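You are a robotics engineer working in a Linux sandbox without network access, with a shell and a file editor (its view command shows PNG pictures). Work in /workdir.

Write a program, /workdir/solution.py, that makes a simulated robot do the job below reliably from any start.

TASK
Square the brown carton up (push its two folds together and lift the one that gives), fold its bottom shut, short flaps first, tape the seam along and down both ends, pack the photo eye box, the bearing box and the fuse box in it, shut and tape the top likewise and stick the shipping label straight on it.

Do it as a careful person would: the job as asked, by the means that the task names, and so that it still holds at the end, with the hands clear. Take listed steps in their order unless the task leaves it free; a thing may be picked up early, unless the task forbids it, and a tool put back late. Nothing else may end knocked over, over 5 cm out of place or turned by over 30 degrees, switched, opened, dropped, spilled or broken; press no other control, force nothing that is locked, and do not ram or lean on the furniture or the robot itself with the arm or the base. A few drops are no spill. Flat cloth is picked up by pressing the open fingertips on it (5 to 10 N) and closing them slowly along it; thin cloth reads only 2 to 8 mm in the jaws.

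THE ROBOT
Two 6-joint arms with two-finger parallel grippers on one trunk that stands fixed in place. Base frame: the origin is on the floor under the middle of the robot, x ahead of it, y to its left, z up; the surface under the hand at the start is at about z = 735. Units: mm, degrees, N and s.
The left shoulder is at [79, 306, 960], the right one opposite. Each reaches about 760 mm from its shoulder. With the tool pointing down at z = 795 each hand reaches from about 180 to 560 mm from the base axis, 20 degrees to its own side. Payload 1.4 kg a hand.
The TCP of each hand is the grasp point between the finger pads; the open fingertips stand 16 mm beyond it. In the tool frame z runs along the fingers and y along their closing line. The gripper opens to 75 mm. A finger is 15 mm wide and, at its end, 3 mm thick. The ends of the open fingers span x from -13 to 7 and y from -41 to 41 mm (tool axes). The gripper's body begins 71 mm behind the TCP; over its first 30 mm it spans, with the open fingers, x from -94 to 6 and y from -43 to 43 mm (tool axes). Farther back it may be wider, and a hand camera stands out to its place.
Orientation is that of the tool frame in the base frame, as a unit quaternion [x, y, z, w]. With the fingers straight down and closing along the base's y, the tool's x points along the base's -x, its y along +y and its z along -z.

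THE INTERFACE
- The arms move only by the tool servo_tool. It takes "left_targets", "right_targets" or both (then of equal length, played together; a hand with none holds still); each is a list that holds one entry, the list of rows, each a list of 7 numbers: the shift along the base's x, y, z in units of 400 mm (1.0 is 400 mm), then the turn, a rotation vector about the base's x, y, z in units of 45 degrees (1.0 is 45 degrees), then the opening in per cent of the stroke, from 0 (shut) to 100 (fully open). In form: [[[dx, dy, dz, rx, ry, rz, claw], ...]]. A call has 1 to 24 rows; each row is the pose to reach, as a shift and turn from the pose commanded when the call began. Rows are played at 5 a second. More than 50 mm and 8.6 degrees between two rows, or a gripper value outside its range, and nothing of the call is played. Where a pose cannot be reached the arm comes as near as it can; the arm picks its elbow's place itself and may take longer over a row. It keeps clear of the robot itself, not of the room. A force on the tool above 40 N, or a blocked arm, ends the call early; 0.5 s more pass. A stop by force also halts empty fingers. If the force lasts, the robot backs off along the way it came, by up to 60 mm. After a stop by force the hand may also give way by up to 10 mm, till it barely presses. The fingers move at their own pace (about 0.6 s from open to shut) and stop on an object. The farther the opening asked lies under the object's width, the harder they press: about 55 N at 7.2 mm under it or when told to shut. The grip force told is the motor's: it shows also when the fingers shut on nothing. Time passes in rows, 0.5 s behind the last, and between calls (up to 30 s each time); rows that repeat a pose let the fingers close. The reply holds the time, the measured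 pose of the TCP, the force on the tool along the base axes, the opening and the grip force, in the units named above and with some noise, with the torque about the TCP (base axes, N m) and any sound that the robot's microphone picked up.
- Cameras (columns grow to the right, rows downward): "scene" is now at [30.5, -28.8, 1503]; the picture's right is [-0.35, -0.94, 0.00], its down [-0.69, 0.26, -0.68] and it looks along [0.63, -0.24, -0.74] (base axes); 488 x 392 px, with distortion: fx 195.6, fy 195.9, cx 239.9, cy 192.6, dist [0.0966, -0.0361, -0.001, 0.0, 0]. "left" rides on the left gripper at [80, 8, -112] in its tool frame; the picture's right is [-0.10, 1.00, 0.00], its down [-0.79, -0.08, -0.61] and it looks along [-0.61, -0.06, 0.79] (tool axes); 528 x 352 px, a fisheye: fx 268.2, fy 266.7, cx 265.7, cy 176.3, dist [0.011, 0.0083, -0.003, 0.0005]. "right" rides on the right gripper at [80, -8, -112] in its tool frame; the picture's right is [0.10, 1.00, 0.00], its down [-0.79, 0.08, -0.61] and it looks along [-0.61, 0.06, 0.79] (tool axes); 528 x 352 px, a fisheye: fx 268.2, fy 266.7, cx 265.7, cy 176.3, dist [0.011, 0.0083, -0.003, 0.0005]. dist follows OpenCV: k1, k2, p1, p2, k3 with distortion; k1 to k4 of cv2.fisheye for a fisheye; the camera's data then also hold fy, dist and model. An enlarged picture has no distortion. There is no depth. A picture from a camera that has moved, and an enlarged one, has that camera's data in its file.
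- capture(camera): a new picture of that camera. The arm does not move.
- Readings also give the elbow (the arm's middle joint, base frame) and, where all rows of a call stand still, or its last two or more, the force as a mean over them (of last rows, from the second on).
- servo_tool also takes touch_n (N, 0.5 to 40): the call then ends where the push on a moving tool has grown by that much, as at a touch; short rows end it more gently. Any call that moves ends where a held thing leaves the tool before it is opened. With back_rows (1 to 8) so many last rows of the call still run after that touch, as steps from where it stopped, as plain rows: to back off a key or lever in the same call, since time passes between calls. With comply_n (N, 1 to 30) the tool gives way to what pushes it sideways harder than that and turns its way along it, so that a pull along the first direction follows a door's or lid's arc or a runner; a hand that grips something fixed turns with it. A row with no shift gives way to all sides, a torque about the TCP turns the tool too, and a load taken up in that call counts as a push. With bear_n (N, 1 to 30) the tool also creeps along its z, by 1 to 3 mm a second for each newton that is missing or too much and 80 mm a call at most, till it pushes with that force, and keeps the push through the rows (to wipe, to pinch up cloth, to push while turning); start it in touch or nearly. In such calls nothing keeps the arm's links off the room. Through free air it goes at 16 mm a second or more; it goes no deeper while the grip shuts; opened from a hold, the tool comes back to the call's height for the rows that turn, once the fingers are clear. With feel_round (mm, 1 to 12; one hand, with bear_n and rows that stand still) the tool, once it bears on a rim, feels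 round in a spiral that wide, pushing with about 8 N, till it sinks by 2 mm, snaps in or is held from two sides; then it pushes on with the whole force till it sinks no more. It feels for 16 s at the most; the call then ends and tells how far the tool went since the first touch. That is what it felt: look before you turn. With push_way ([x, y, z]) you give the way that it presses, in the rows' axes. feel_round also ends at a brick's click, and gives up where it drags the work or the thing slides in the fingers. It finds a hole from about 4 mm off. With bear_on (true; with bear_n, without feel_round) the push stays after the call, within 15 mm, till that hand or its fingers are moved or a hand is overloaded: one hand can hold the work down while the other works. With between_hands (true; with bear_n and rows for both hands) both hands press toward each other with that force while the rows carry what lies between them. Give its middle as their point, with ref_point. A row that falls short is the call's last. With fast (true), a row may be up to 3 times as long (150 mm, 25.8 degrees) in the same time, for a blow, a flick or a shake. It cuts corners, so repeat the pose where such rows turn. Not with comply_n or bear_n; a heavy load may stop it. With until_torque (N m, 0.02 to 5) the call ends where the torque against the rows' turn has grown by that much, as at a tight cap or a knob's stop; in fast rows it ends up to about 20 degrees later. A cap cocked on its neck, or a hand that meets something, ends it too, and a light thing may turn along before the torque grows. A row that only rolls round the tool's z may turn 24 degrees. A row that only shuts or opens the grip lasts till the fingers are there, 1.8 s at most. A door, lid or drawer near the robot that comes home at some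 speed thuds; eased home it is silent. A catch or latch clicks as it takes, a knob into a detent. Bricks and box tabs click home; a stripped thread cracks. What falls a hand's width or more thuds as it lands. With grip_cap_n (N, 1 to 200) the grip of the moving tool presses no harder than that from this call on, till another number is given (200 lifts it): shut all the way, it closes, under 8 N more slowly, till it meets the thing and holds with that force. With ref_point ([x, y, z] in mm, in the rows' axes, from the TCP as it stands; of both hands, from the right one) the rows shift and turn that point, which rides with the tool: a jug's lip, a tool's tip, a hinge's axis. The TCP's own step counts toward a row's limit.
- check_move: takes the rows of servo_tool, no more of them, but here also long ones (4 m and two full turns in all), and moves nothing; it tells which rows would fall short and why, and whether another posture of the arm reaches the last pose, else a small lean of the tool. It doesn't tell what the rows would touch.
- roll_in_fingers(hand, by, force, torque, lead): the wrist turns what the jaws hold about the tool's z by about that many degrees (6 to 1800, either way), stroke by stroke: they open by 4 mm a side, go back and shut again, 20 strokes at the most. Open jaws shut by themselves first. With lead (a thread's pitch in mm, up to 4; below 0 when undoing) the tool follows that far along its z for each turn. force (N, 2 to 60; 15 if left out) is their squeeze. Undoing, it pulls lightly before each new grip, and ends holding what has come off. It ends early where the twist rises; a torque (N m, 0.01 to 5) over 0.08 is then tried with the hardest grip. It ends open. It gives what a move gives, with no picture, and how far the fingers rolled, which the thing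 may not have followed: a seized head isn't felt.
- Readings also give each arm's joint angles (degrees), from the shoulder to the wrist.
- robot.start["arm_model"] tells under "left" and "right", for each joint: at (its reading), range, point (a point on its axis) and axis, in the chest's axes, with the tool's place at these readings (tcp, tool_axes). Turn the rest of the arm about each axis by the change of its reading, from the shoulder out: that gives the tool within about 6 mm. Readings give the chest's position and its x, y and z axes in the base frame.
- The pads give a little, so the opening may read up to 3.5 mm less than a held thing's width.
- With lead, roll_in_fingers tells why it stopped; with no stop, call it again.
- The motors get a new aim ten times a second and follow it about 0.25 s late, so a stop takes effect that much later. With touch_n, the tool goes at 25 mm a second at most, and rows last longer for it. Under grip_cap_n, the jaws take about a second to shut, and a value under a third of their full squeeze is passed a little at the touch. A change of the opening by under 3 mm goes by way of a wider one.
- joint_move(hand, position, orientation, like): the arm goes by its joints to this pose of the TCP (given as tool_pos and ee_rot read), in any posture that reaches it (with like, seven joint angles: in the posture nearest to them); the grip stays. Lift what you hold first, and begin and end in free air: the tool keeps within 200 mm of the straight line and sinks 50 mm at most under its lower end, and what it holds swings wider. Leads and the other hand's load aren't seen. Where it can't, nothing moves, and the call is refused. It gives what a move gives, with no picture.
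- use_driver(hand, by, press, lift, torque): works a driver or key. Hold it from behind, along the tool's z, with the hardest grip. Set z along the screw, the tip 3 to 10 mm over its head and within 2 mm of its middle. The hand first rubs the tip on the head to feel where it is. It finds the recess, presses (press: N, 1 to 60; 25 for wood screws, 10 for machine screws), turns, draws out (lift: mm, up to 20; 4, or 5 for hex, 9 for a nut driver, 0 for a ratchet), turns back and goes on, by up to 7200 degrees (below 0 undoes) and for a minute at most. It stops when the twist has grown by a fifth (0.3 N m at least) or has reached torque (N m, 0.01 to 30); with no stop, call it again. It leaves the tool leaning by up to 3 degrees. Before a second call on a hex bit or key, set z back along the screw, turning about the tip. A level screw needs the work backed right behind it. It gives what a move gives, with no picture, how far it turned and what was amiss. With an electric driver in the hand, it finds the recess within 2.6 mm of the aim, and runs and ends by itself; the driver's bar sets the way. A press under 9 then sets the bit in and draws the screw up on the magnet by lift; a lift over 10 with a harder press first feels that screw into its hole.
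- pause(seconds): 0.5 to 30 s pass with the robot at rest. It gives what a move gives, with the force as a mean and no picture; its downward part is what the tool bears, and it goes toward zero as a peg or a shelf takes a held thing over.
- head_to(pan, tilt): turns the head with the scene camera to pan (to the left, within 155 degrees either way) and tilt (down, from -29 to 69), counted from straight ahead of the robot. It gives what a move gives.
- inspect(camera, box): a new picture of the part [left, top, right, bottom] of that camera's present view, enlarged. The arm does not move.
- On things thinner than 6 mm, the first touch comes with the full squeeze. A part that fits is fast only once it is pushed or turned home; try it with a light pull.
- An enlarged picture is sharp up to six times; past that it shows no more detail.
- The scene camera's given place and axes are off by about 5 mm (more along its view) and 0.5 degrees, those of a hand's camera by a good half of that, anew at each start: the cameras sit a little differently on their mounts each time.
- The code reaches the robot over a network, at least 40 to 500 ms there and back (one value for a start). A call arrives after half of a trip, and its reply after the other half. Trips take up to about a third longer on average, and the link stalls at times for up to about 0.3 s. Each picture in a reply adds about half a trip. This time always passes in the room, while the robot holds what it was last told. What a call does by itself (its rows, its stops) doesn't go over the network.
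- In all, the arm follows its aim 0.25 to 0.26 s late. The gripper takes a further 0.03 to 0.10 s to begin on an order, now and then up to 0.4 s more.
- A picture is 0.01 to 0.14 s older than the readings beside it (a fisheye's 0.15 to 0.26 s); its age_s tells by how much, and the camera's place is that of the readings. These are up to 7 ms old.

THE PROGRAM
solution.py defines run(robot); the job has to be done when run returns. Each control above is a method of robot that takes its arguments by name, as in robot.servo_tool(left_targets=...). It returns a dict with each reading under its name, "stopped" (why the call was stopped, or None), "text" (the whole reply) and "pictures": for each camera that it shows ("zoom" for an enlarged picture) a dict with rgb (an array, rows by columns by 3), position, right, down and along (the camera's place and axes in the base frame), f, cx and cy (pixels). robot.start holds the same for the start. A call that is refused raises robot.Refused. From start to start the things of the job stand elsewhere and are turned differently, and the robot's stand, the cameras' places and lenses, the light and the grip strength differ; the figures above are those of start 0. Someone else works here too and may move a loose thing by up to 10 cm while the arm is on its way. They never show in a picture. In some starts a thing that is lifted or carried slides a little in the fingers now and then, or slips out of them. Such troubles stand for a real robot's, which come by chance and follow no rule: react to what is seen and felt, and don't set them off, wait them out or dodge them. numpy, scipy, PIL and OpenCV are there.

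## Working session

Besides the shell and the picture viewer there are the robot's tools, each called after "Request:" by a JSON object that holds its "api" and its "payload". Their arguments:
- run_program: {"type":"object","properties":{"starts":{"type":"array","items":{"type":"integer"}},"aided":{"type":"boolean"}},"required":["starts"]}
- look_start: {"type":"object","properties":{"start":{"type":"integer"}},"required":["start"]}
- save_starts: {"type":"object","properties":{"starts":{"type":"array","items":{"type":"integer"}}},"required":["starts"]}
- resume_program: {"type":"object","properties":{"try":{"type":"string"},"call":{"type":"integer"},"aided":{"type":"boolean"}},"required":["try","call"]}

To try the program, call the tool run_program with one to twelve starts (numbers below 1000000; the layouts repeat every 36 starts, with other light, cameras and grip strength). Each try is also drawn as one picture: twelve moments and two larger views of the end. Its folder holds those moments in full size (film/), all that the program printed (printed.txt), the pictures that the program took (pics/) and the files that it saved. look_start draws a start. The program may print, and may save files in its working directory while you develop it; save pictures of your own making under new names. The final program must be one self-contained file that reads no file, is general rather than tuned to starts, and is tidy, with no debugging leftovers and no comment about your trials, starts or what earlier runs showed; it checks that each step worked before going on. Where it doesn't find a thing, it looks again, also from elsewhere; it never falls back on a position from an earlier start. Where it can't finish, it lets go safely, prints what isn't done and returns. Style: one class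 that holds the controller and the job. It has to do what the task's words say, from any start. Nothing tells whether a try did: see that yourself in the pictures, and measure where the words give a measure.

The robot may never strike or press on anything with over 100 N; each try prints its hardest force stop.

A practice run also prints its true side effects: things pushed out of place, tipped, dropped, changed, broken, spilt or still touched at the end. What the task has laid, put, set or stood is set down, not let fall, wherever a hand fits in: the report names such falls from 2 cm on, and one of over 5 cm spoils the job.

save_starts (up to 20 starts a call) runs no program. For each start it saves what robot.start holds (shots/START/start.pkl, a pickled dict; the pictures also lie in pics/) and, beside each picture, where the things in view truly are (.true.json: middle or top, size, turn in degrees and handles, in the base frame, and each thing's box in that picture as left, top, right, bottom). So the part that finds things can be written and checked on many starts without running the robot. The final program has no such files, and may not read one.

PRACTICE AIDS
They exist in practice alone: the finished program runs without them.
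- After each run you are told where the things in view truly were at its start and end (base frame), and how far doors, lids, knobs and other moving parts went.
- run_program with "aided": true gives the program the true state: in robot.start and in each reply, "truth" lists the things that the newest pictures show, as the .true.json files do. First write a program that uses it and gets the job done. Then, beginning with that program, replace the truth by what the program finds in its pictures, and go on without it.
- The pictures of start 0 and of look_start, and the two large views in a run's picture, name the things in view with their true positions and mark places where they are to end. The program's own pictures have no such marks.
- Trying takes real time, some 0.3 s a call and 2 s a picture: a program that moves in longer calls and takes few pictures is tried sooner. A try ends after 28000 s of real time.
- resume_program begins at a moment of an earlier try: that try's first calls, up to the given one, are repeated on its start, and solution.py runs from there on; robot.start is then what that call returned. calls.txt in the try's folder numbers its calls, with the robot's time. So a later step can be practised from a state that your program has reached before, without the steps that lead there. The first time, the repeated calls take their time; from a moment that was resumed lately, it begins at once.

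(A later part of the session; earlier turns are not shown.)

```bash
cd /workdir && cat src/d_ways.py
```

```text
# ---------------------------------------------------------------- room for the arms
# What is in the way is a list of blocks, each given by its eight corners.

def pairs(*balls):
    return [(x, side * y, z, radius, side * opens) for x, y, z, radius, opens in balls for side in (1, -1)]


# Balls round a hand: middle, radius and the share of the opening that they move by.
FINGER_BALLS = np.array(pairs((-3, 1, -4, 4, .5), (-12, 1, -36, 7, .5)))
HAND_BALLS = np.array(pairs((-15, 13, -74, 13, .5), (-66, 13, -76, 13, .5), (-3, 17, -72, 9, .5), (-4, 33, -99, 10, 0),
                            (-84, 33, -99, 10, 0), (-78, 20, -135, 16, 0))
                      + [(-44, 0, -135, 34, 0), (-44, 0, -182, 36, 0), (80, 0, -128, 18, 0), (35, 0, -145, 8, 0)])
HAND_BLOCKS = [block((-30, 7), (-12, 12), (-50, 0)), block((-94, 6), (-45, 45), (-220, -70)),
               block((0, 98), (-18, 18), (-150, -110))]
TRUNK = [block((-85, 125), (-415, 415), (600, 895)), block((-85, 170), (-436, 436), (600, 862)),
         block((-70, 50), (-60, 60), (895, 1600)),
         block((15, 122), (255, 345), (895, 1000)), block((15, 122), (-345, -255), (895, 1000))]
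UPPER_ARM_BLOCK = block((-45, 45), (-45, 45), (0, UPPER_ARM + 40))
HULLS = {'label': [block((-34, 86), (-61, 61), (0, FEEDER_HEIGHT + 4)), block((-58, -34), (-39, 39), (0, FEEDER_HEIGHT + 4))],
         'tape gun': [block((-153, -10), (-30, -6), (0, 47)), block((-16, 165), (-63, 62), (0, 58))],
         'leaflet': [carry(LEAFLET_FACE, block((0, 295), (-215, 215), (-80, 5)))]}

# What a hand holds: its weight, its centre of gravity, the point that it presses with, and balls round it.
Load = namedtuple('Load', 'weight centre point balls')
EMPTY = Load(0., 0 * Z, 0 * Z, np.empty((0, 5)))


def load_of(grip, weight, centre, point, balls):
    """A load from a thing's own points and the hand's pose on it."""
    balls = np.array(balls, float)
    centre, point, *middles = carry(inverse(grip), np.vstack([centre, point, balls[:, :3]]))
    return Load(weight, centre, point, np.column_stack([middles, balls[:, 3], 0 * balls[:, 3]]))


def bounds(shape):
    corners = np.concatenate([corners for _, corners in shape])
    return block(*zip(corners.min(0), corners.max(0)))


def floor_balls(hull):
    """Balls that fill the ground under a block."""
    radius = min(25, *(hull[7] - hull[0])[:2] / 2)
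    xs, ys = (np.linspace(low + radius, high - radius, 1 + int((high - low) / 2 / radius))
              for low, high in zip(hull[0, :2], hull[7, :2]))
    return block(xs, ys, [radius]), radius


def hand_balls(poses, widths, balls):
    return carry(poses, balls[:, :3] + np.multiply.outer(widths, np.outer(balls[:, 4], Y)))


def gap(points, corners):
    """How far points are from a block; negative inside it."""
    edges = corners[[4, 2, 1]] - corners[0]
    axes = edges / length(edges)[:, None]
    local = axes @ points.reshape(-1, 3).T - (axes @ corners.mean(0))[:, None]
    beyond = abs(local) - length(edges)[:, None] / 2
    outside = np.sqrt((np.maximum(beyond, 0) ** 2).sum(0))
    return (outside + np.minimum(beyond.max(0), 0)).reshape(points.shape[:-1])


def dread(margin, scale):
    """The cost of a margin: 20 where none is left, and rising evenly from a little beyond that."""
    short = -margin / scale
    return 20 * np.exp(np.minimum(short, 1)) * np.maximum(short, 1)


def labour(moves):
    """The cost of the carton's moves."""
    return abs(moves) @ (1 / 70, 1 / 70, 1 / 25)


def search(cost, start, spread, count=70, rounds=5):
    """Random search round one start or several; cost takes a stack of values. Gives the best values and their cost."""
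    random = np.random.default_rng(0)
    trials = np.atleast_2d(start).astype(float)
    best, costs = trials[:0], []
    for k in range(rounds + 1):
        best, costs = np.vstack([best, trials]), np.r_[costs, cost(trials)]
        best, costs = best[np.argsort(costs)[:4]], np.sort(costs)[:4]
        trials = best[random.integers(len(best), size=count)] + random.normal(size=(count, len(spread))) * spread / 1.9 ** k
    return best[0], costs[0]


# ---------------------------------------------------------------- ways of a hand
# Each point of a way has a pose, an opening, the force to exert, and the share of the carton's move
# that is done by then. An action is a list of options, each a cost and the ways of its phases.
# Actions are given in the frame of the thing that they work on.

Way = namedtuple('Way', 'poses widths forces shares')
MIRROR = np.diag([1., -1, 1, 1])
ACROSS = turn(Z, 90)                                 # brings the hands to the carton's short walls


def way(poses, widths=0., forces=0 * Z, shares=0.):
    count = np.broadcast_shapes((1,), poses.shape[:-2], np.shape(widths), np.shape(forces)[:-1], np.shape(shares))
    return Way(np.broadcast_to(poses, count + (4, 4)), np.broadcast_to(widths, count),
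               np.broadcast_to(forces, count + (3,)), np.broadcast_to(shares, count))


def chain(ways):
    return Way(*map(np.concatenate, zip(*ways)))


def part(whole, index):
    return Way(*(field[index] for field in whole))


def split(whole, *cuts):
    return [part(whole, slice(first, last)) for first, last in zip((0, *cuts), (*cuts, None))]


def moved(frame, whole):
    return whole._replace(poses=frame @ whole.poses, forces=direct(frame, whole.forces))


def urged(whole, force):
    """A way with a force against friction added where it takes a thing along."""
    steps = np.diff(origin(whole.poses), axis=0) * (np.diff(whole.shares) > 0)[:, None]
    return whole._replace(forces=whole.forces + force * np.vstack([0 * Z, steps / (length(steps)[:, None] + 1e-9)]))


def sided(hand, whole):
    """A way that is given for the left side, on this hand's side."""
    return whole if hand == 'left' else moved(MIRROR, whole._replace(poses=whole.poses @ MIRROR))


def between(start, goal, shares):
    """Frames on the table, these shares of the way from one place to another."""
    start, goal = np.asarray(start)[..., None, :], np.asarray(goal)[..., None, :]
    return on_table(*np.moveaxis(start + np.asarray(shares)[:, None] * (goal - start), -1, 0))


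def columns(*rows):
    return np.array(rows, float).T


def vectors(x, y, z):
    return np.stack(np.broadcast_arrays(x, y, z), -1)


def aim(azimuth, tilt, roll=0):
    """Fingers that point down, tilted toward azimuth; without roll the camera is under them."""
    return turn(Z, azimuth) @ turn(Y, -tilt) @ DOWN @ turn(Z, roll)


def styles(*choices):
    """Each choice maps its values to their costs."""
    for style in itertools.product(*choices):
        yield sum(choice[value] for choice, value in zip(choices, style)), style


def clear_of(blocks, action, scale=3, most=40):
    """The options of an action in which the hand itself keeps clear of these blocks."""
    options = []
    for cost, phases in action:
        whole = chain(phases)
        balls = hand_balls(whole.poses, whole.widths, HAND_BALLS)
        cost += sum(dread((gap(balls, corners) - HAND_BALLS[:, 3]).min(), scale) for corners in blocks) / 4
        if cost < most:
            options.append((cost, phases))
    return options


def touching(points, forces, shares=0.):
    """Shut fingertips, held in any way, go to these points."""
    return [(cost, [way(shift(*np.transpose(points)) @ aim(*style), 0, forces, shares)])
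            for cost, style in styles(dict.fromkeys(range(0, 360, 30), 0), {20: 0, 40: 1, 50: 3}, {0: 0, 75: 1, -75: 1})
            if style[1] < 45 or style[2]]


def sliding(x, y):
    """Presses on the folded carton and takes it along."""
    rise, push, shares = columns((50, 0, 0), (5, 0, 0), (0, 2, 0), (0, 6, 0), *((0, 6, k / 6) for k in range(1, 7)),
                                 (0, 6, 1), (0, 6, 1), (3, 0, 1), (50, 0, 1))
    return touching(vectors(x, y, 9 + rise), np.outer(-push, Z), shares)


def dragging(middle):
    """Pinches a standing long flap and takes the carton along."""
    rise, width, shares = columns((60, 30, 0), (0, 30, 0), (0, 0, 0), *((0, 0, k / 10) for k in range(1, 11)),
                                  (0, 30, 1), (60, 30, 1))
    action = []
    for cost, (flap, roll, lean, x) in styles({0: 0, 180: 0}, {0: 0, 180: 0}, {15: 0, -15: 0, 0: 0, 30: 1, -30: 1, 42: 3, -42: 3},
                                              {0: 0, 55: 1, -55: 1}):
        poses = turn(Z, flap) @ shift(x, -CARTON_WIDTH / 2 - BOARD / 2, middle + 92 + rise) @ aim(roll, lean)
        action.append((cost, split(way(poses, width, shares=shares), 2, 3, 13, 14)))
    return action


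def squaring(hand, pusher, corner, height=8.5):
    """One hand stays at the lower fold; the other pushes the far fold up, over to its stop and lets it spring back.

    The folded carton gives only if shut fingertips push at the very hinge, at about this height.
    Once it has risen, they open and take the fold between them.
    """
    folded = corner < 10
    if folded:
        angle, push = columns(*[(FLAT, 0)] * 5, (FLAT, 4), (FLAT, 9), (FLAT, 14), (FLAT, 19), (3, 22), (6, 22), (10, 22),
                              (15, 21), (20, 19), (26, 15), (32, 10), (38, 6), (45, 4), (60, 3), (75, 3), (90, 3.5),
                              (102, 4), (112, 4))
    else:
        angle = np.r_[[corner] * 4, np.linspace(corner, 112, 19)]
        push = np.interp(angle - corner, (0, 20), (0, 4)) / sin(np.clip(angle, 30, 90))
    angle = np.r_[angle, 112, 112, 120, 126, 132, 137, 125, 112, 100, 88, 75, 60, 60]
    push = np.r_[push, 4.7, 4.7, [4.] * 4, [0.] * 7]
    out, up = CARTON_LENGTH / 2 + 148 * cos(angle), height - 5.6 + 148 * sin(angle)
    slope = np.r_[bearing(out + 107.5, up - 1.5)[:23], [70] * 13]
    forces, width = vectors(0, -push * cos(slope), -push * sin(slope)), 0
    if hand == pusher:
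        tilt = np.interp(angle, (0, 60, 90, 150), (28, 43, 43, 15))
        width = np.interp(np.arange(36), (17, 19), (0 if folded else 16, 16))
        out[[0, 1, 2, 3, 4, -1]] += 22, 22, 22, 14, -2, 30
        up[:4] += (70, 0, 1 - height, 0) if folded else (70, 20, 20, 12)
        up[-3:] += 16, 42, 75
        forces[8:23, 2] += .5
    else:
        tilt, forces = np.interp(angle, (45, 105), (28, 50))[:25], forces[:25]
        out, up = np.r_[[130] * 3, 119, 110, [107.5] * 18, 170, 220], np.r_[70, 9, 1, [1.5] * 20, 15, 70]
        forces[3:, 2], forces[23:] = -1, 0
    forces[2, 2] = -2.5 * folded
    action = []
    for cost, (azimuth, least, roll) in styles({0: 0, 15: .5, -15: .5, 30: 2, -30: 2, 45: 5},
                                               {0: 0, 40: 2} if hand == pusher else {0: 0, 40: 1, 50: 3}, {90: 0, -90: 0}):
        whole = way(shift(0, out, up) @ aim(azimuth - 90, np.maximum(tilt, least), roll), width, forces)
        action.append((cost, split(moved(ACROSS, sided(hand, whole)), 2, 3, 5, 9, 16, 23, 25, 29)))
    return action


def tipping(hand, frame, half, before, after, quarters=1):
    """Open fingertips squeeze the carton's middle, take it along and tip it away from the robot, by a quarter turn or none.

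    half is its half width between the hands, before and after are the heights of its middle.
    """
    angles = np.linspace(0, 90, 13)
    heights = 9 + before * cos(angles) + after * sin(angles) if quarters else before + 0 * angles
    out, up, angle, push = columns((45, before + 45, 15, 0), (18, before, 0, 0), (2, before, 0, 0), (1, before, 0, 7),
                                   *((1, height, .92 * a, 7) for a, height in zip(angles, heights)),
                                   (1, after, 83, 7), (1, after, 83, 0), (30, after + 5, 70, 0), (50, after + 70, 55, 0))
    forces = vectors(0, -push, .7 * quarters * (push > 0))
    shares = np.r_[[0] * 4, angles / 90, [1] * 4]
    action = []
    for cost, (cone, first, roll) in styles({34: 0, 44: 1, 54: 4}, dict.fromkeys((30, 15, 45, 60, 0), 0), {90: 0, -90: 0}):
        poses = shift(0, half + out, up) @ turn(Y, first + (angle if quarters else 45)) @ aim(cone - 90, 90, roll)
        action.append((cost, split(moved(frame, sided(hand, way(poses, 48, forces, shares))), 2, 4, 18)))
    return action


# The quarter turns: the frame, the half width between the hands, and the heights of the carton's middle.
STAND_UP = ACROSS, CARTON_LENGTH / 2 + BOARD, CARTON_WIDTH / 2 + BOARD, UPSIDE_DOWN
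LAY_ON_END = shift(), CARTON_WIDTH / 2 + BOARD, UPSIDE_DOWN, CARTON_LENGTH / 2 + BOARD
SET_UPRIGHT = shift(), CARTON_WIDTH / 2 + BOARD, CARTON_LENGTH / 2 + BOARD, UPRIGHT


def shoving(quarters, middle):
    """The motion that only takes the standing carton along, by the walls that face the hands when it is turned so."""
    return turn(Z, 90 * quarters), (CARTON_WIDTH, CARTON_LENGTH)[quarters % 2] / 2 + BOARD, middle, middle, 0


def flap_point(half, hinge, angle, radius, off):
    """The y and z of a point outside the left flap, and the way into that flap."""
    inward = vectors(0, -cos(angle), -sin(angle))
    return (half - radius * sin(angle) + (BOARD + off) * cos(angle),
            hinge + radius * cos(angle) + (BOARD + off) * sin(angle), inward)


def creasing(hand, middle):
    """One finger folds a short flap in, and the other pinches it against its wall, so that it stays level."""
    angle, off = columns((0, 35), (0, 10), *((a, 1.5) for a in (0, 15, 30, 50, 70, 90, 110, 120, 130, 140, 150, 162)),
                         *((a, 6.5) for a in (140, 125, 110, 90, 70, 50)), (50, 45))
    tilt, back = np.interp(angle, (0, 90, 140), (28, 22, 16)), off > 2
    y, z, inward = flap_point(CARTON_LENGTH / 2, middle + HALF_HEIGHTS[1], angle, np.interp(angle, (0, 60, 155), (56, 52, 50)), off)
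    z[0] += 40
    pinch = (CARTON_LENGTH / 2 - y + 1.9 + 8 * (angle < 145)) / cos(tilt)
    width = np.minimum(75, pinch + (75 - pinch) * np.interp(angle, (110, 140), (1, 0)) + 10 * back)
    forces = inward * (np.interp(angle, (0, 60, 140, 150), (0, 3.5, 4, 0)) * ~back)[:, None]
    action = [(cost, split(moved(ACROSS, sided(hand, way(shift(x, y, z) @ turn(X, -tilt) @ shift(y=width / 2 + 1.5) @ aim(0, lean, roll),
                                                         width, forces))), 2, 14))
              for cost, (lean, roll, x) in styles({8: 0, -5: 0, 20: 1, 32: 3}, {0: 0, 180: 0}, {-35: 0, -15: 0, 10: 0, 35: 0, 55: 1})]
    return clear_of([corners for _, corners in placed(shift(z=middle), carton_shape())[1::6]], action, most=6)


def folding(hand, middle, rest=0):
    """Shut fingertips fold a long flap down from where it rests, and later leave it.

    They push just as hard as it resists; otherwise they would slide down to its hinge.
    """
    angle, radius, off = columns((0, 85, 50), (0, 55, 10), *((a, 55, 3) for a in (0, 7, 14, 22, 30, 40, 40, 50, 60, 70, 80)),
                                 (90, 53, 2), (60, 55, 12), (30, 70, 40))
    push = np.interp(angle - min(rest, SPRUNG), (0, 20, 50, 90), (0, 8.2, 7.8, 7.2)) * (off < 5)
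    y, z, inward = flap_point(CARTON_WIDTH / 2, middle + HALF_HEIGHTS[0], angle, radius, off)
    return [(cost, split(sided(hand, way(shift(0, y, z) @ aim(azimuth - 90, tilt, roll), 0, inward * push[:, None])), 2, 14))
            for cost, (azimuth, tilt, roll) in styles({0: 0, 20: .5, -20: .5, 40: 2}, {38: 0, 50: 1}, {90: 0, -90: 0})]


def holding(middle):
    """The left hand holds both long flaps down, at first on the seam and then beside it."""
    top = middle + HALF_HEIGHTS[0] + BOARD
    y, z, push = columns((30, 70, 0), (17, 50, 0), (10, 35, 3), (4, 20, 6), (0, 8, 9), (0, 0, 15), (10, 28, 0))
    seam = [(cost, split(way(shift(-45, y, top + z) @ aim(azimuth, tilt, roll), 41, np.outer(-push, Z)), 6))
            for cost, (azimuth, tilt, roll) in styles({-48: 0, -38: .5, -28: 2, -58: 2}, {40: 0, 47: 2, 30: 2}, {0: 0})]
    x, y, z, push = columns((-40, 75, 45, 0), (0, 57, 10, 0), (0, 57, 0, 2.5), (0, 57, 0, 2.5), (0, 57, 0, 14),
                            (0, 57, 8, 0), (0, 110, 70, 0))
    side = [(cost, split(way(shift(x, y, top + z) @ aim(azimuth, tilt, roll), 0, np.outer(-push, Z)), 5))
            for cost, (azimuth, tilt, roll) in styles({-65: 0, -80: 0, -50: 2}, {48: 0, 40: 2}, {0: 0, 45: .5, -45: .5})]
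    return seam, side


def gun_grip(tilt, x, side=0):
    """The hand's pose on the handle of the tape gun. If it leans to the side, the gun turns with it as the fingers shut."""
    return shift(x, -18, -2) @ turn(X, -side) @ aim(0, tilt) @ shift(z=TIP)


GUN_GRIPS = list(styles({21: 0, 27: 2, 33: 5}, {-43: 0, -60: 4}, {0: 0, 7: 2}))


def gun_load(grip):
    return load_of(grip, 4.5, (10, -3, -3), ROLLER, [(38, 8.5, 0, 56), (*ROLLER, 28), (-135, -18, 0, 20), (-80, -18, 0, 20)])


def taping(middle, grip, low):
    """The roller goes up the far wall, along the seam and down the near wall, where the blade cuts.

    It presses on the walls and the top, and hardly at all round the edges. Each row holds the roller's x and z,
    the slope of the handle, and the forces along x and downward. The slope low keeps the blade off the near wall.
    """
    wall, top = CARTON_LENGTH / 2 + BOARD + ROLLER_RADIUS, BOARD + ROLLER_RADIUS + 2
    first, last = (-49, -46) if middle == UPRIGHT else (-58, -52)
    behind = [(wall + 24, 25, 70, 0, 0), (wall + 14, first, 76, 0, 0)]
    far_wall = [(wall, first, 76, -2, 0), *((wall - 3, z, 76, -6, 0) for z in (first, first, -28, -10, -10))]
    far_edge = [(wall, -10, 76, -1, 0), (wall, 5, 74, -1, 0), (119, 18, 72, -.5, 0), (104, top + 1, 70, -.5, 0), (88, top, 70, -.5, .7)]
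    first_part = [(88, top, 70, -.5, 8), (88, top, 70, -.5, 8), (60, top, 70, 0, 9)]
    second_part = [(20, top, 65, 0, 9), (-40, top, 55, 0, 9), (-80, top, 47, 0, 8), (-97, top, 45, 0, 7), (-97, top, 45, 0, 7),
                   (-100, top, 45, 0, 1), (-120, 19, 43, 0, 0), (-131, 4, 43, 0, 0)]
    near_edge = [(-129, -18, low, 0, .4), *((-wall, -18, low, push, .4) for push in (2, 5.5, 5.5))]
    near_wall = [(-wall, z, low, 5.5, 1) for z in (-33, last)]
    cut = [*((-wall, last, handle, 2.5, 1) for handle in (50, 55, 60)), (-wall, last, 64, 3.5, 1), (-wall, last + 6, 70, 3.5, 1)]
    away = [(-140, last - 4, 52, 0, 0), (-150, -38, 51, 0, 0), (-150, 25, 51, 0, 0)]

    def phase(rows):
        x, z, handle, push, press = columns(*rows)
        poses = shift(x, 0, middle + HALF_HEIGHTS[0] + z) @ turn(Y, handle) @ turn(X, 90) @ shift(*-ROLLER) @ grip
        return way(poses, 0, vectors(push, 0, -press))
    return [(0, [*map(phase, (behind, far_wall, far_edge, first_part, second_part, near_edge, near_wall, cut, away))])]


def towing():
    """Pinches the end of the gun's handle and draws the gun over the table."""
    rise, width, shares = columns((45, 52, 0), (0, 52, 0), (0, 0, 0), *((0, 0, k / 10) for k in range(1, 11)), (0, 52, 1), (45, 52, 1))
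    return [(cost, split(way(shift(z=GUN_REST + rise) @ gun_grip(*style), width, shares=shares), 2, 3, 13, 14))
            for cost, style in styles({20: 0, 33: 0, 47: 0}, {-95: 0, -125: 1}, {0: 0, 7: 2})]


def taking(grip, width, rise=80):
    """The phases in which a hand comes down on a thing, shuts and lifts it."""
    return split(way(shift(z=np.array([rise, rise / 2, 0, 0, 6, rise])) @ grip, (width, width, width, 0, 0, 0)), 1, 3, 4)


def leaving(poses, width):
    """The phases in which a hand sets a thing down along these poses, opens and goes back."""
    forces = np.outer(np.arange(len(poses)) == len(poses) - 1, -1.5 * Z)
    return [way(poses, 0, forces), way(poses[-1], width), way(poses[-2::-1], width)]


def arming():
    return [(cost, taking(shift(z=GUN_REST) @ gun_grip(*style), 52, 100)) for cost, style in GUN_GRIPS]


def box_grip(box, lean, x):
    return shift(x, 0, box.high - 16) @ aim(0, lean)


def box_grips(box):
    return [(hand, box_grip(box, lean, 0)) for hand in SIDE for lean in (0, 15, 30, 44, -15, -30, -44)]


def box_load(box, grip):
    balls = [(side * (box.long - box.wide) / 2, 0, box.high / 2, box.wide / 2) for side in (1, -1)]
    return load_of(grip, box.weight, Z * box.high / 2, 0 * Z, balls)


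def picking(box, grip):
    """The hand may come askew, where it does not reach otherwise: the box turns as the fingers shut."""
    action = []
    for cost, (yaw, skew, side) in styles(dict.fromkeys(range(0, 360, 90 if box.long == box.wide else 180), 0),
                                          {0: 0, 20: 4, -20: 4}, {0: 0, 10: 3, -10: 3}):
        pose = turn(Z, yaw + skew) @ shift(z=box.high / 2) @ turn(X, side) @ shift(z=-box.high / 2) @ grip
        action.append((cost, taking(pose, min(75, box.wide + 22 + abs(skew) / 2))))
    return action


def pushing(box, direction):
    """Open fingertips push a box at the middle of a side, or reach over it and pull."""
    half = (box.wide if direction % 180 else box.long) / 2
    back, up, shares = columns((19, 85, 0), (19, 11, 0), *((6, 11, k / 6) for k in range(7)), (19, 11, 1), (19, 85, 1))
    action = []
    for cost, (side, (tilt, roll)) in styles({0: 0, 22: 1, -22: 1},
                                             {(25, 0): 0, (42, 0): 0, (5, 180): 0, (25, 180): 0, (-18, 180): 1, (-35, 180): 3}):
        x = -half - back + (box.high - 11) * min(0, sin(tilt) / cos(tilt))
        action.append((cost, [way(turn(Z, direction) @ shift(x, 0, up) @ turn(X, side) @ aim(0, tilt, roll), 22, shares=shares)]))
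    return action


def putting(box, grip):
    return [(0, leaving(shift(z=np.array([70, 10, 0])) @ grip, box.wide + 16))]


def packing(box, grip):
    """Lowers a box to its berth, leaning toward the carton's middle to keep the fingers off the wall.

    It must lie out of reach of the short flaps when these are creased.
    """
    free = CARTON_LENGTH / 2 - 2 - np.sqrt(FLAP ** 2 - (2 * HALF_HEIGHTS[1] - box.high) ** 2) - box.long / 2
    x, y = np.clip(box.berth[0], -abs(free), abs(free)), box.berth[1]
    up, inside, eased = columns((200, .3, 1), (150, .4, .6), (100, .7, .2), (55, 1, 0), (14, 1, 0), (0, 1, 0))
    action = []
    for cost, (yaw, side, (ease_x, ease_y)) in styles({0: 0, 180: 0}, {13: 0, 18: .5}, {
            (0, 0): 0, (25, 0): 1, (-25, 0): 1, (0, 22): 1, (0, -22): 1}):
        poses = (shift(x, y * inside, 2 * BOARD + box.wide / 2 * sin(side) + up) @ turn(Y, ease_x * eased)
                 @ turn(X, np.sign(y) * side * inside + ease_y * eased) @ turn(Z, yaw) @ grip)
        action.append((cost, leaving(poses, box.wide + 8)))
    walls = [carry(turn(Z, 90 * k), block((half, 400), (-400, 400), (0, UPRIGHT + HALF_HEIGHTS[0] + FLAP)))
             for k, half in enumerate((CARTON_LENGTH / 2, CARTON_WIDTH / 2) * 2)]
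    return clear_of(walls[1::2], clear_of(walls[::2], action, 7, 5), 2, 9)


def label_grip(slant, roll):
    """A level pinch, about the point where it holds the label."""
    return turn(Z, slant) @ aim(0, 90, roll)


def peeling(grip):
    x, z, width = columns((-110, 60, 34), (-92, 10, 34), (-67, 0, 34), (-43, -1, 34), (-43, -1, 0), (-47, 15, 0), (-67, 45, 0),
                          (-117, 100, 0))
    return [(0, split(way(shift(x, 0, FEEDER_HEIGHT + z) @ turn(Y, 20) @ grip, width), 1, 4, 5))]


def sticking(frame, grip):
    """Lays the label's far end down and then, when that is held, the end in the fingers."""
    x, z, width = columns((-19, 95, 0), (-21, 50, 0), (-35, 30, 0), (-42, 9, 0), (-42, 9, 10), (-73, 15, 10), (-85, 40, 10))
    return [(cost, split(way(frame @ shift(x, 0, z) @ turn(Y, pitch) @ grip, width), 1, 3, 4, 5))
            for cost, (pitch,) in styles({23: 0, 33: 1.5, 43: 4})]


def pinning(frame):
    """Holds the label's far end down, and later leaves it."""
    z, push = columns((60, 0), (15, 0), (0, 5), (0, 5), (60, 0))
    return [(cost, split(whole, 4)) for cost, (whole,) in touching(carry(frame, vectors(45, 0, z)), np.outer(-push, Z))]


def dabbing(frame):
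    """Presses the label on, spot by spot; rubbing would drag the carton."""
    spots = [(45, 0), (15, 0), (-15, 0), (-45, 0)]
    x, y, z, push = columns((*spots[0], 60, 0), *((*spot, z, push) for spot in spots for z, push in ((12, 0), (0, 6), (0, 6), (12, 0))),
                            (*spots[-1], 60, 0))
    return touching(carry(frame, vectors(x, y, z)), np.outer(-push, Z))
```

```bash
cd /workdir && cat src/e_arms.py
```

```text
# ---------------------------------------------------------------- the job

PARKED = {'left': np.array([75., -10, 100, 75, 0, 0]), 'right': np.array([-85., -10, 100, 75, 0, 0])}
READY = {'left': np.array([35., 0, 100, 60, 0, 0]), 'right': np.array([-42., 0, 100, 60, 0, 0])}
LOOKING = {'left': np.array([-5., 0, 100, 60, 0, 0]), 'right': np.array([-18., 0, 100, 60, 0, 0])}
OTHER = {'left': 'right', 'right': 'left'}
GENTLE, FIRM = 25., 200.                             # caps on the grip force
WALL_HOLD, FLAP_HOLD = 17., 7.                       # how long card is held bent to take its set
YAWS = {'carton': range(0, 360, 6), 'tape gun': range(0, 360, 6), 'label': range(-60, 61, 6), 'leaflet': range(-40, 41, 4)}
OVERHANG = 50.                                       # by how much the carton may stand out over the table's near edge
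HANDY = np.array([380., 150])                        # where a box is easily reached and out of the way
CLOSE_UP = {'carton': 580, 'tape gun': 460, 'leaflet': 600}


class Packer:
    """Steers the arms, keeps track of the things on the table and does the job."""

    def __init__(self, robot):
        self.robot, self.reading, self.heard = robot, robot.start, ''
        self.command = {hand: np.r_[self.read_joints(hand), 75] for hand in SIDE}    # joints and opening
        self.errors = {hand: np.zeros(15) for hand in SIDE}     # of the joints, the arm's place and its camera
        self.mounts = {hand: inverse(self.read_pose(hand)) @ view_of(robot.start['pictures'][hand])['pose'] for hand in SIDE}
        self.sightings, self.touches = ({hand: [] for hand in SIDE} for _ in range(2))
        self.loads, self.returns, self.homes, self.cap = dict.fromkeys(SIDE, EMPTY), {}, {}, FIRM
        self.adrift = set()                         # hands whose aim is not known
        self.boxes, self.gun_home = dict(BOXES), None
        self.scene, self.sight, self.scene_error, self.near, self.left = None, None, np.eye(4), 150., 600.
        self.places, self.shape, self.corner, self.middle = {}, lying_shape(FLAT), FLAT, UPSIDE_DOWN
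        self.random, self.doubt = np.random.default_rng(0), 0.

    # ------------------------------------------------------------ moving

    def read_pose(self, hand):
        pose = shift(*self.reading[hand + '_tool_pos'])
        pose[:3, :3] = Rotation.from_quat(self.reading[hand + '_ee_rot']).as_matrix()
        return pose @ shift(z=TIP)

    def read_joints(self, hand):
        return solve_arm(hand, self.read_pose(hand))[0]

    def bent_joints(self, hand):
        """The readings with what the present push bends beyond them."""
        joints = self.read_joints(hand)
        return joints - (self.command[hand][:6] - joints) * STIFFNESS * FLEX

    def tip(self, hand):
        return true_pose(hand, self.bent_joints(hand), self.errors[hand])

    def opening(self, hand):
        return self.reading[hand + '_gripper_width']

    def posture(self, hand, poses):
        """The true joints for these poses, the frames of the arm, and the margin of its reach."""
        stand = shift(*self.errors[hand][6:9])
        joints, room = solve_arm(hand, inverse(stand) @ poses)
        return joints, [stand @ frame for frame in arm_frames(hand, joints)], room

    def orders(self, hand, joints, frames, forces, load):
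        """The joints to command so that the soft arm stands at these, bears its load and exerts these forces.

        Also gives the lag that this would take; beyond MOST_LAG the forces are cut down.
        """
        axes, sweeps = levers(frames)
        moments = np.cross(direct(frames[6], load.point), forces) + np.cross(direct(frames[6], load.centre), load.weight * Z)
        torques = (sweeps * (forces + load.weight * Z)[..., None, :] + axes * moments[..., None, :]).sum(-1) / 1000
        give = torques * (1 / STIFFNESS + FLEX)
        lag = length((np.radians(give)[..., None] * sweeps).sum(-2))
        return joints - self.errors[hand][:6] - sag(frames) + give * (MOST_LAG / np.maximum(lag, MOST_LAG))[..., None], lag

    def route_of(self, hand, whole):
        """The commands for a way."""
        joints = self.orders(hand, *self.posture(hand, whole.poses)[:2], whole.forces, self.loads[hand])[0]
        return np.column_stack([np.clip(joints, JOINT_LOW + .5, JOINT_HIGH - .5), whole.widths])

    def drive(self, routes, step=36, hold=0):
        """Takes the arms through lists of commands together, by rows of up to step mm."""
        def tools(hand, commands):
            return arm_frames(hand, commands[:, :6])[-1] @ shift(z=-TIP)
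        count, cuts, rows = max(map(len, routes.values())) + hold, 1, {}
        routes = {hand: np.vstack([self.command[hand], route, *[route[-1]] * (count - len(route))]) for hand, route in routes.items()}
        for hand, route in routes.items():
            poses = tools(hand, route)
            steps = np.array([six_of(pose) for pose in inverse(poses[:-1]) @ poses[1:]])
            cuts = np.maximum(cuts, np.ceil(np.max([length(steps[:, :3]) / step, length(steps[:, 3:]) / 7,
                                                    abs(np.diff(route[:, :6], axis=0)).max(1) / 7], 0)).astype(int))
        for hand, route in routes.items():
            rows[hand] = np.vstack([np.linspace([*a[:6], b[6]], b, n + 1)[1:] for a, b, n in zip(route, route[1:], cuts)])
        for first in range(0, cuts.sum(), 24):
            targets = {}
            for hand in rows:
                start, *poses = tools(hand, np.vstack([self.command[hand], rows[hand][first:first + 24]]))
                targets[hand + '_targets'] = [[
                    [*((origin(pose) - origin(start)) / 400).tolist(), *(six_of(pose @ inverse(start))[3:] / 45).tolist(), float(row[6]) / .75]
                    for pose, row in zip(poses, rows[hand][first:])]]
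            self.reading = self.robot.servo_tool(**targets, grip_cap_n=self.cap)
            self.heard += str(self.reading.get('heard', ''))
            stop = self.reading['stopped'] or ''
            shorts = re.findall(r'(left|right) hand out of reach\D*(\d+).*?short by ([\d.]+)', self.reading['text'])
            done = first + min(map(int, [24, *re.findall(r'row (\d+)', stop), *(row for _, row, _ in shorts)]))
            self.command.update({hand: rows[hand][:done][-1] for hand in rows})
            if stop or shorts:
                rest = {hand: np.vstack([self.command[hand], *rows.get(hand, [])[done:]]) for hand in (SIDE if stop else rows)}
                for hand in SIDE if stop else [hand for hand, _, _ in shorts]:
                    self.command[hand] = np.r_[self.read_joints(hand), self.command[hand][6]]
                    self.adrift.add(hand)
                self.anchor(SIDE)
                if stop and ('left the tool' not in stop or any(self.loads[hand].weight for hand in SIDE)):
                    raise RuntimeError(stop)
                if any(float(far) > 12 for _, _, far in shorts):
                    raise RuntimeError('a pose was out of reach')
                if stop or done < cuts.sum():
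                    self.drive({hand: route[0 if stop else 1:] for hand, route in rest.items()}, step)
                return

    def anchor(self, hands):
        """After a stop or a shortfall the robot has changed its aim; this gives it a known one where the arms stand."""
        for hand in sorted(self.adrift & set(hands)):
            joints = self.read_joints(hand)
            tool = arm_frames(hand, joints)[6] @ shift(z=-TIP)
            with suppress(self.robot.Refused):
                self.reading = self.robot.joint_move(hand=hand, position=origin(tool).tolist(),
                                                     orientation=Rotation.from_matrix(tool[:3, :3]).as_quat().tolist())
                self.command[hand] = np.r_[joints, self.command[hand][6]]
                self.adrift.remove(hand)

    def follow(self, ways, step=14, hold=1):
        self.drive({hand: self.route_of(hand, whole) for hand, whole in ways.items()}, step, hold)

    def phase(self, plans, k, step=14, hold=1):
        """Follows one phase of the hands' plans."""
        self.follow({hand: phases[k] for hand, phases in plans.items()}, step, hold)

    def miss(self, hand, whole):
        """How far the hand, or the point that its load presses with, is from the end of a way."""
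        point = self.loads[hand].point[None]
        return (carry(self.tip(hand), point) - carry(whole.poses[-1], point))[0]

    def trim(self, hand, whole, axes, within):
        """The joints stick: repeats a way till it ends where it should along these axes. Gives the shift that this took."""
        offset = 0 * Z
        for gain in (.9, .8, .7, .6, .5, .4):
            self.follow({hand: moved(shift(*offset), whole)}, 6)
            miss = self.miss(hand, whole) * axes
            if length(miss) < within:
                break
            offset = np.clip(offset - gain * miss, -8 * within, 8 * within)
        return shift(*offset)

    def arm_blocks(self, hand, joints):
        """Blocks round an arm whose joints truly stand so."""
        frames = arm_frames(hand, joints)
        parts = [carry(frames[6], corners) for corners in HAND_BLOCKS]
        parts += [carry(frames[1], UPPER_ARM_BLOCK), carry(frames[2], block((0, FOREARM + 35), (-40, 40), (0, ELBOW_RISE + 40)))]
        return [corners + self.errors[hand][6:9] for corners in parts]

    def table(self):
        return block((self.near, 1200), (-1200, 900), (TABLE - 60, TABLE))

    def shape_of(self, name):
        return box_shape(self.boxes[name]) if name in BOXES else SHAPES.get(name, self.shape)

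    def blocks(self, names):
        return [carry(on_table(*self.places[name]), corners) for name in names if name in self.places
                for corners in HULLS.get(name) or [bounds(self.shape_of(name))]]

    @staticmethod
    def arm_balls(frames, widths, balls):
        """The middles and radii of balls round the hand, and of five more round the arm."""
        arm = np.stack([origin(frame) for frame in (frames[4], frames[3], frames[2] @ shift(130, 0, ELBOW_RISE), frames[2],
                                                    frames[1] @ shift(z=170))], -2)
        return np.concatenate([hand_balls(frames[6], widths, balls), arm], -2), np.r_[balls[:, 3], 40, 42, 40, 55, 50]

    @staticmethod
    def body_margin(frames, middles, radii):
        """How far the balls of a hand and its wrist stay from its own upper arm and from the trunk."""
        middles, radii = middles[..., :-3, :], radii[:-3]
        gaps = [gap(carry(inverse(frames[1]), middles), UPPER_ARM_BLOCK), *(gap(middles, corners) for corners in TRUNK)]
        return (np.min(gaps, 0) - radii).min(-1)

    def travel(self, goals):
        """Takes hands to these commands round all that is in the way."""
        routes = {}
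        self.anchor(goals)
        for hand, goal in goals.items():
            start, other = self.command[hand], OTHER[hand]
            balls = np.vstack([FINGER_BALLS, HAND_BALLS, self.loads[hand].balls])
            others = [self.command[other], *routes.get(other, [])[::-4]]
            blocks = [self.table(), *self.blocks(self.places), *(b for q in others for b in self.arm_blocks(other, q[:6] + self.errors[other][:6]))]

            def joints(bends, count):
                t = np.linspace(0, 1, count + 1)[:, None]
                bends = bends[..., None, :]
                bowed = start[:6] + t * (goal - start)[:6] + sin(180 * t) * bends[..., :6] + sin(360 * t) * bends[..., 6:]
                return np.clip(bowed, JOINT_LOW + .5, JOINT_HIGH - .5)

            def cost(bends):
                path = joints(bends, 18)
                frames = [shift(*self.errors[hand][6:9]) @ frame for frame in arm_frames(hand, path + self.errors[hand][:6])]
                middles, radii = self.arm_balls(frames, np.full(path.shape[:-1], max(start[6], goal[6])), balls)
                margin = np.min([self.body_margin(frames, middles, radii),
                                 *((gap(middles, corners) - radii).min(-1) for corners in blocks)], 0)
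                singular = dread(path[..., 2] - 26, 7) + dread(84 - abs(path[..., 4]), 5)
                return (dread(margin, 12) + singular).mean(-1) * 4 + length(np.diff(path, axis=-2)).sum(-1) / 25
            bends = search(cost, np.zeros(12), np.repeat((22, 8), 6), 40, 5)[0]
            count = 1 + int(abs(np.diff(joints(bends, 18), axis=0)).max(1).sum() / 5)
            routes[hand] = np.column_stack([joints(bends, count)[1:], np.full(count, goal[6])])
        self.drive(routes)

    def approach(self, plans, step=22):
        """Brings hands to the beginning of their plans, and through the first phase."""
        self.travel({hand: self.route_of(hand, part(phases[0], [0]))[0] for hand, phases in plans.items()})
        self.phase(plans, 0, step)

    def stand_back(self, postures=READY, hands=SIDE):
        goals = {hand: np.r_[postures[hand], self.command[hand][6]] for hand in hands}
        goals = {hand: goal for hand, goal in goals.items() if abs(goal - self.command[hand]).max() > 3}
        if goals:
            self.travel(goals)

    # ------------------------------------------------------------ planning

    def hindrance(self, middles, radii, boxes):
        """The cost of balls coming near the things beside the carton; boxes is the most that a box can cost."""
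        total = 0
        for name in set(self.places) - {'carton'}:
            margin = np.min([(gap(middles, corners) - radii).min((-1, -2)) for corners in self.blocks([name])], 0)
            total = total + np.minimum(dread(margin - 1.5 * self.doubt, 7), boxes if name in BOXES else np.inf)
        return total

    @contextmanager
    def reaching_for(self, name):
        """While the way to a thing is planned, it is not in the way itself, but the carton is. Gives its place."""
        place, self.places['still carton'] = self.places.pop(name), self.places['carton']
        try:
            yield place
        finally:
            self.places[name] = place
            del self.places['still carton']

    def rate(self, hand, action, starts, goals=None, load=EMPTY, boxes=np.inf, blocks=()):
        """The cost of each option of an action, for each of these places or of these moves of its frame."""
        ways = Way(*map(np.stack, zip(*(chain(phases) for _, phases in action))))
        if np.ndim(goals) + np.ndim(starts) > 2:
            ways = part(ways, (slice(None), [*range(0, len(ways.widths[0]) - 1, 2), -1]))
        stands = between(starts, starts if goals is None else goals, ways.shares[0])[..., None, :, :, :]
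        poses = stands @ ways.poses
        room = solve_arm(hand, shift(*-self.errors[hand][6:9]) @ poses)[1].min(-1)
        costs = np.array([cost for cost, _ in action]) + dread(room, 2.5)
        hopeful = costs < np.minimum(costs.min(-1, keepdims=True) + 25, 60)
        joints, frames, room = self.posture(hand, poses[hopeful])
        orders, lag = self.orders(hand, joints, frames, direct(stands, ways.forces)[hopeful], load)
        room = np.minimum(orders - JOINT_LOW, JOINT_HIGH - orders).min((-1, -2))
        widths = np.broadcast_to(ways.widths, poses.shape[:-2])[hopeful]
        middles, radii = self.arm_balls(frames, widths, np.vstack([FINGER_BALLS, load.balls, HAND_BALLS]))
        own = slice(len(FINGER_BALLS) + len(load.balls), None)
        extra = dread(room, 2) / 2 + np.maximum(lag.max(-1) - MOST_LAG, 0) / 6 + self.hindrance(middles, radii, boxes)
        extra += dread((gap(middles[..., own, :], self.table()) - radii[own]).min((-1, -2)), 3)
        extra += dread(self.body_margin(frames, middles, radii).min(-1), 8)
        if len(blocks):
            extra += dread(np.min([(gap(middles, corners) - radii).min((-1, -2)) for corners in blocks], 0), 14)
        costs[hopeful] += extra
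        costs[~hopeful] += 60
        return costs

    def effort(self, works, starts, goals=None, boxes=np.inf):
        """The cost of works, each a hand, an action and perhaps a load, when they are done in the best way."""
        return sum(self.rate(hand, action, starts, goals, *load, boxes=boxes).min(-1) for hand, action, *load in works)

    def choose(self, costs):
        """The index of the least cost; after a failure, others that are nearly as low get their chance."""
        return np.argmin(costs + self.doubt * self.random.random(len(costs)))

    def plan(self, hand, action, start=None, goal=None, load=EMPTY, blocks=()):
        """The phases of an action's best option, in the base frame; at the carton if no place is given."""
        start = self.places['carton'] if start is None else start
        costs = self.rate(hand, action, start, goal, load, blocks=blocks)
        if costs.min() > 75:
            raise RuntimeError(f'the {hand} hand has no way there')
        return [moved(between(start, start if goal is None else goal, whole.shares), whole)
                for whole in action[self.choose(costs)][1]]

    def crowding(self, hull, start, goals, boxes=np.inf):
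        """The cost of the carton's going to these places: for the way, what is near it and the table's edges."""
        balls, radius = floor_balls(hull)
        corners = carry(on_table(*goals.T), hull)
        edge = np.minimum(corners[..., 0].min(-1) - self.near + OVERHANG, self.left - corners[..., 1].max(-1))
        moves = labour(goals - start)
        near = self.hindrance(carry(between(start, goals, (.25, .5, .75, 1)), balls), radius, boxes)
        return near + dread(edge, 8) + moves + 3 * (moves > 0)
```

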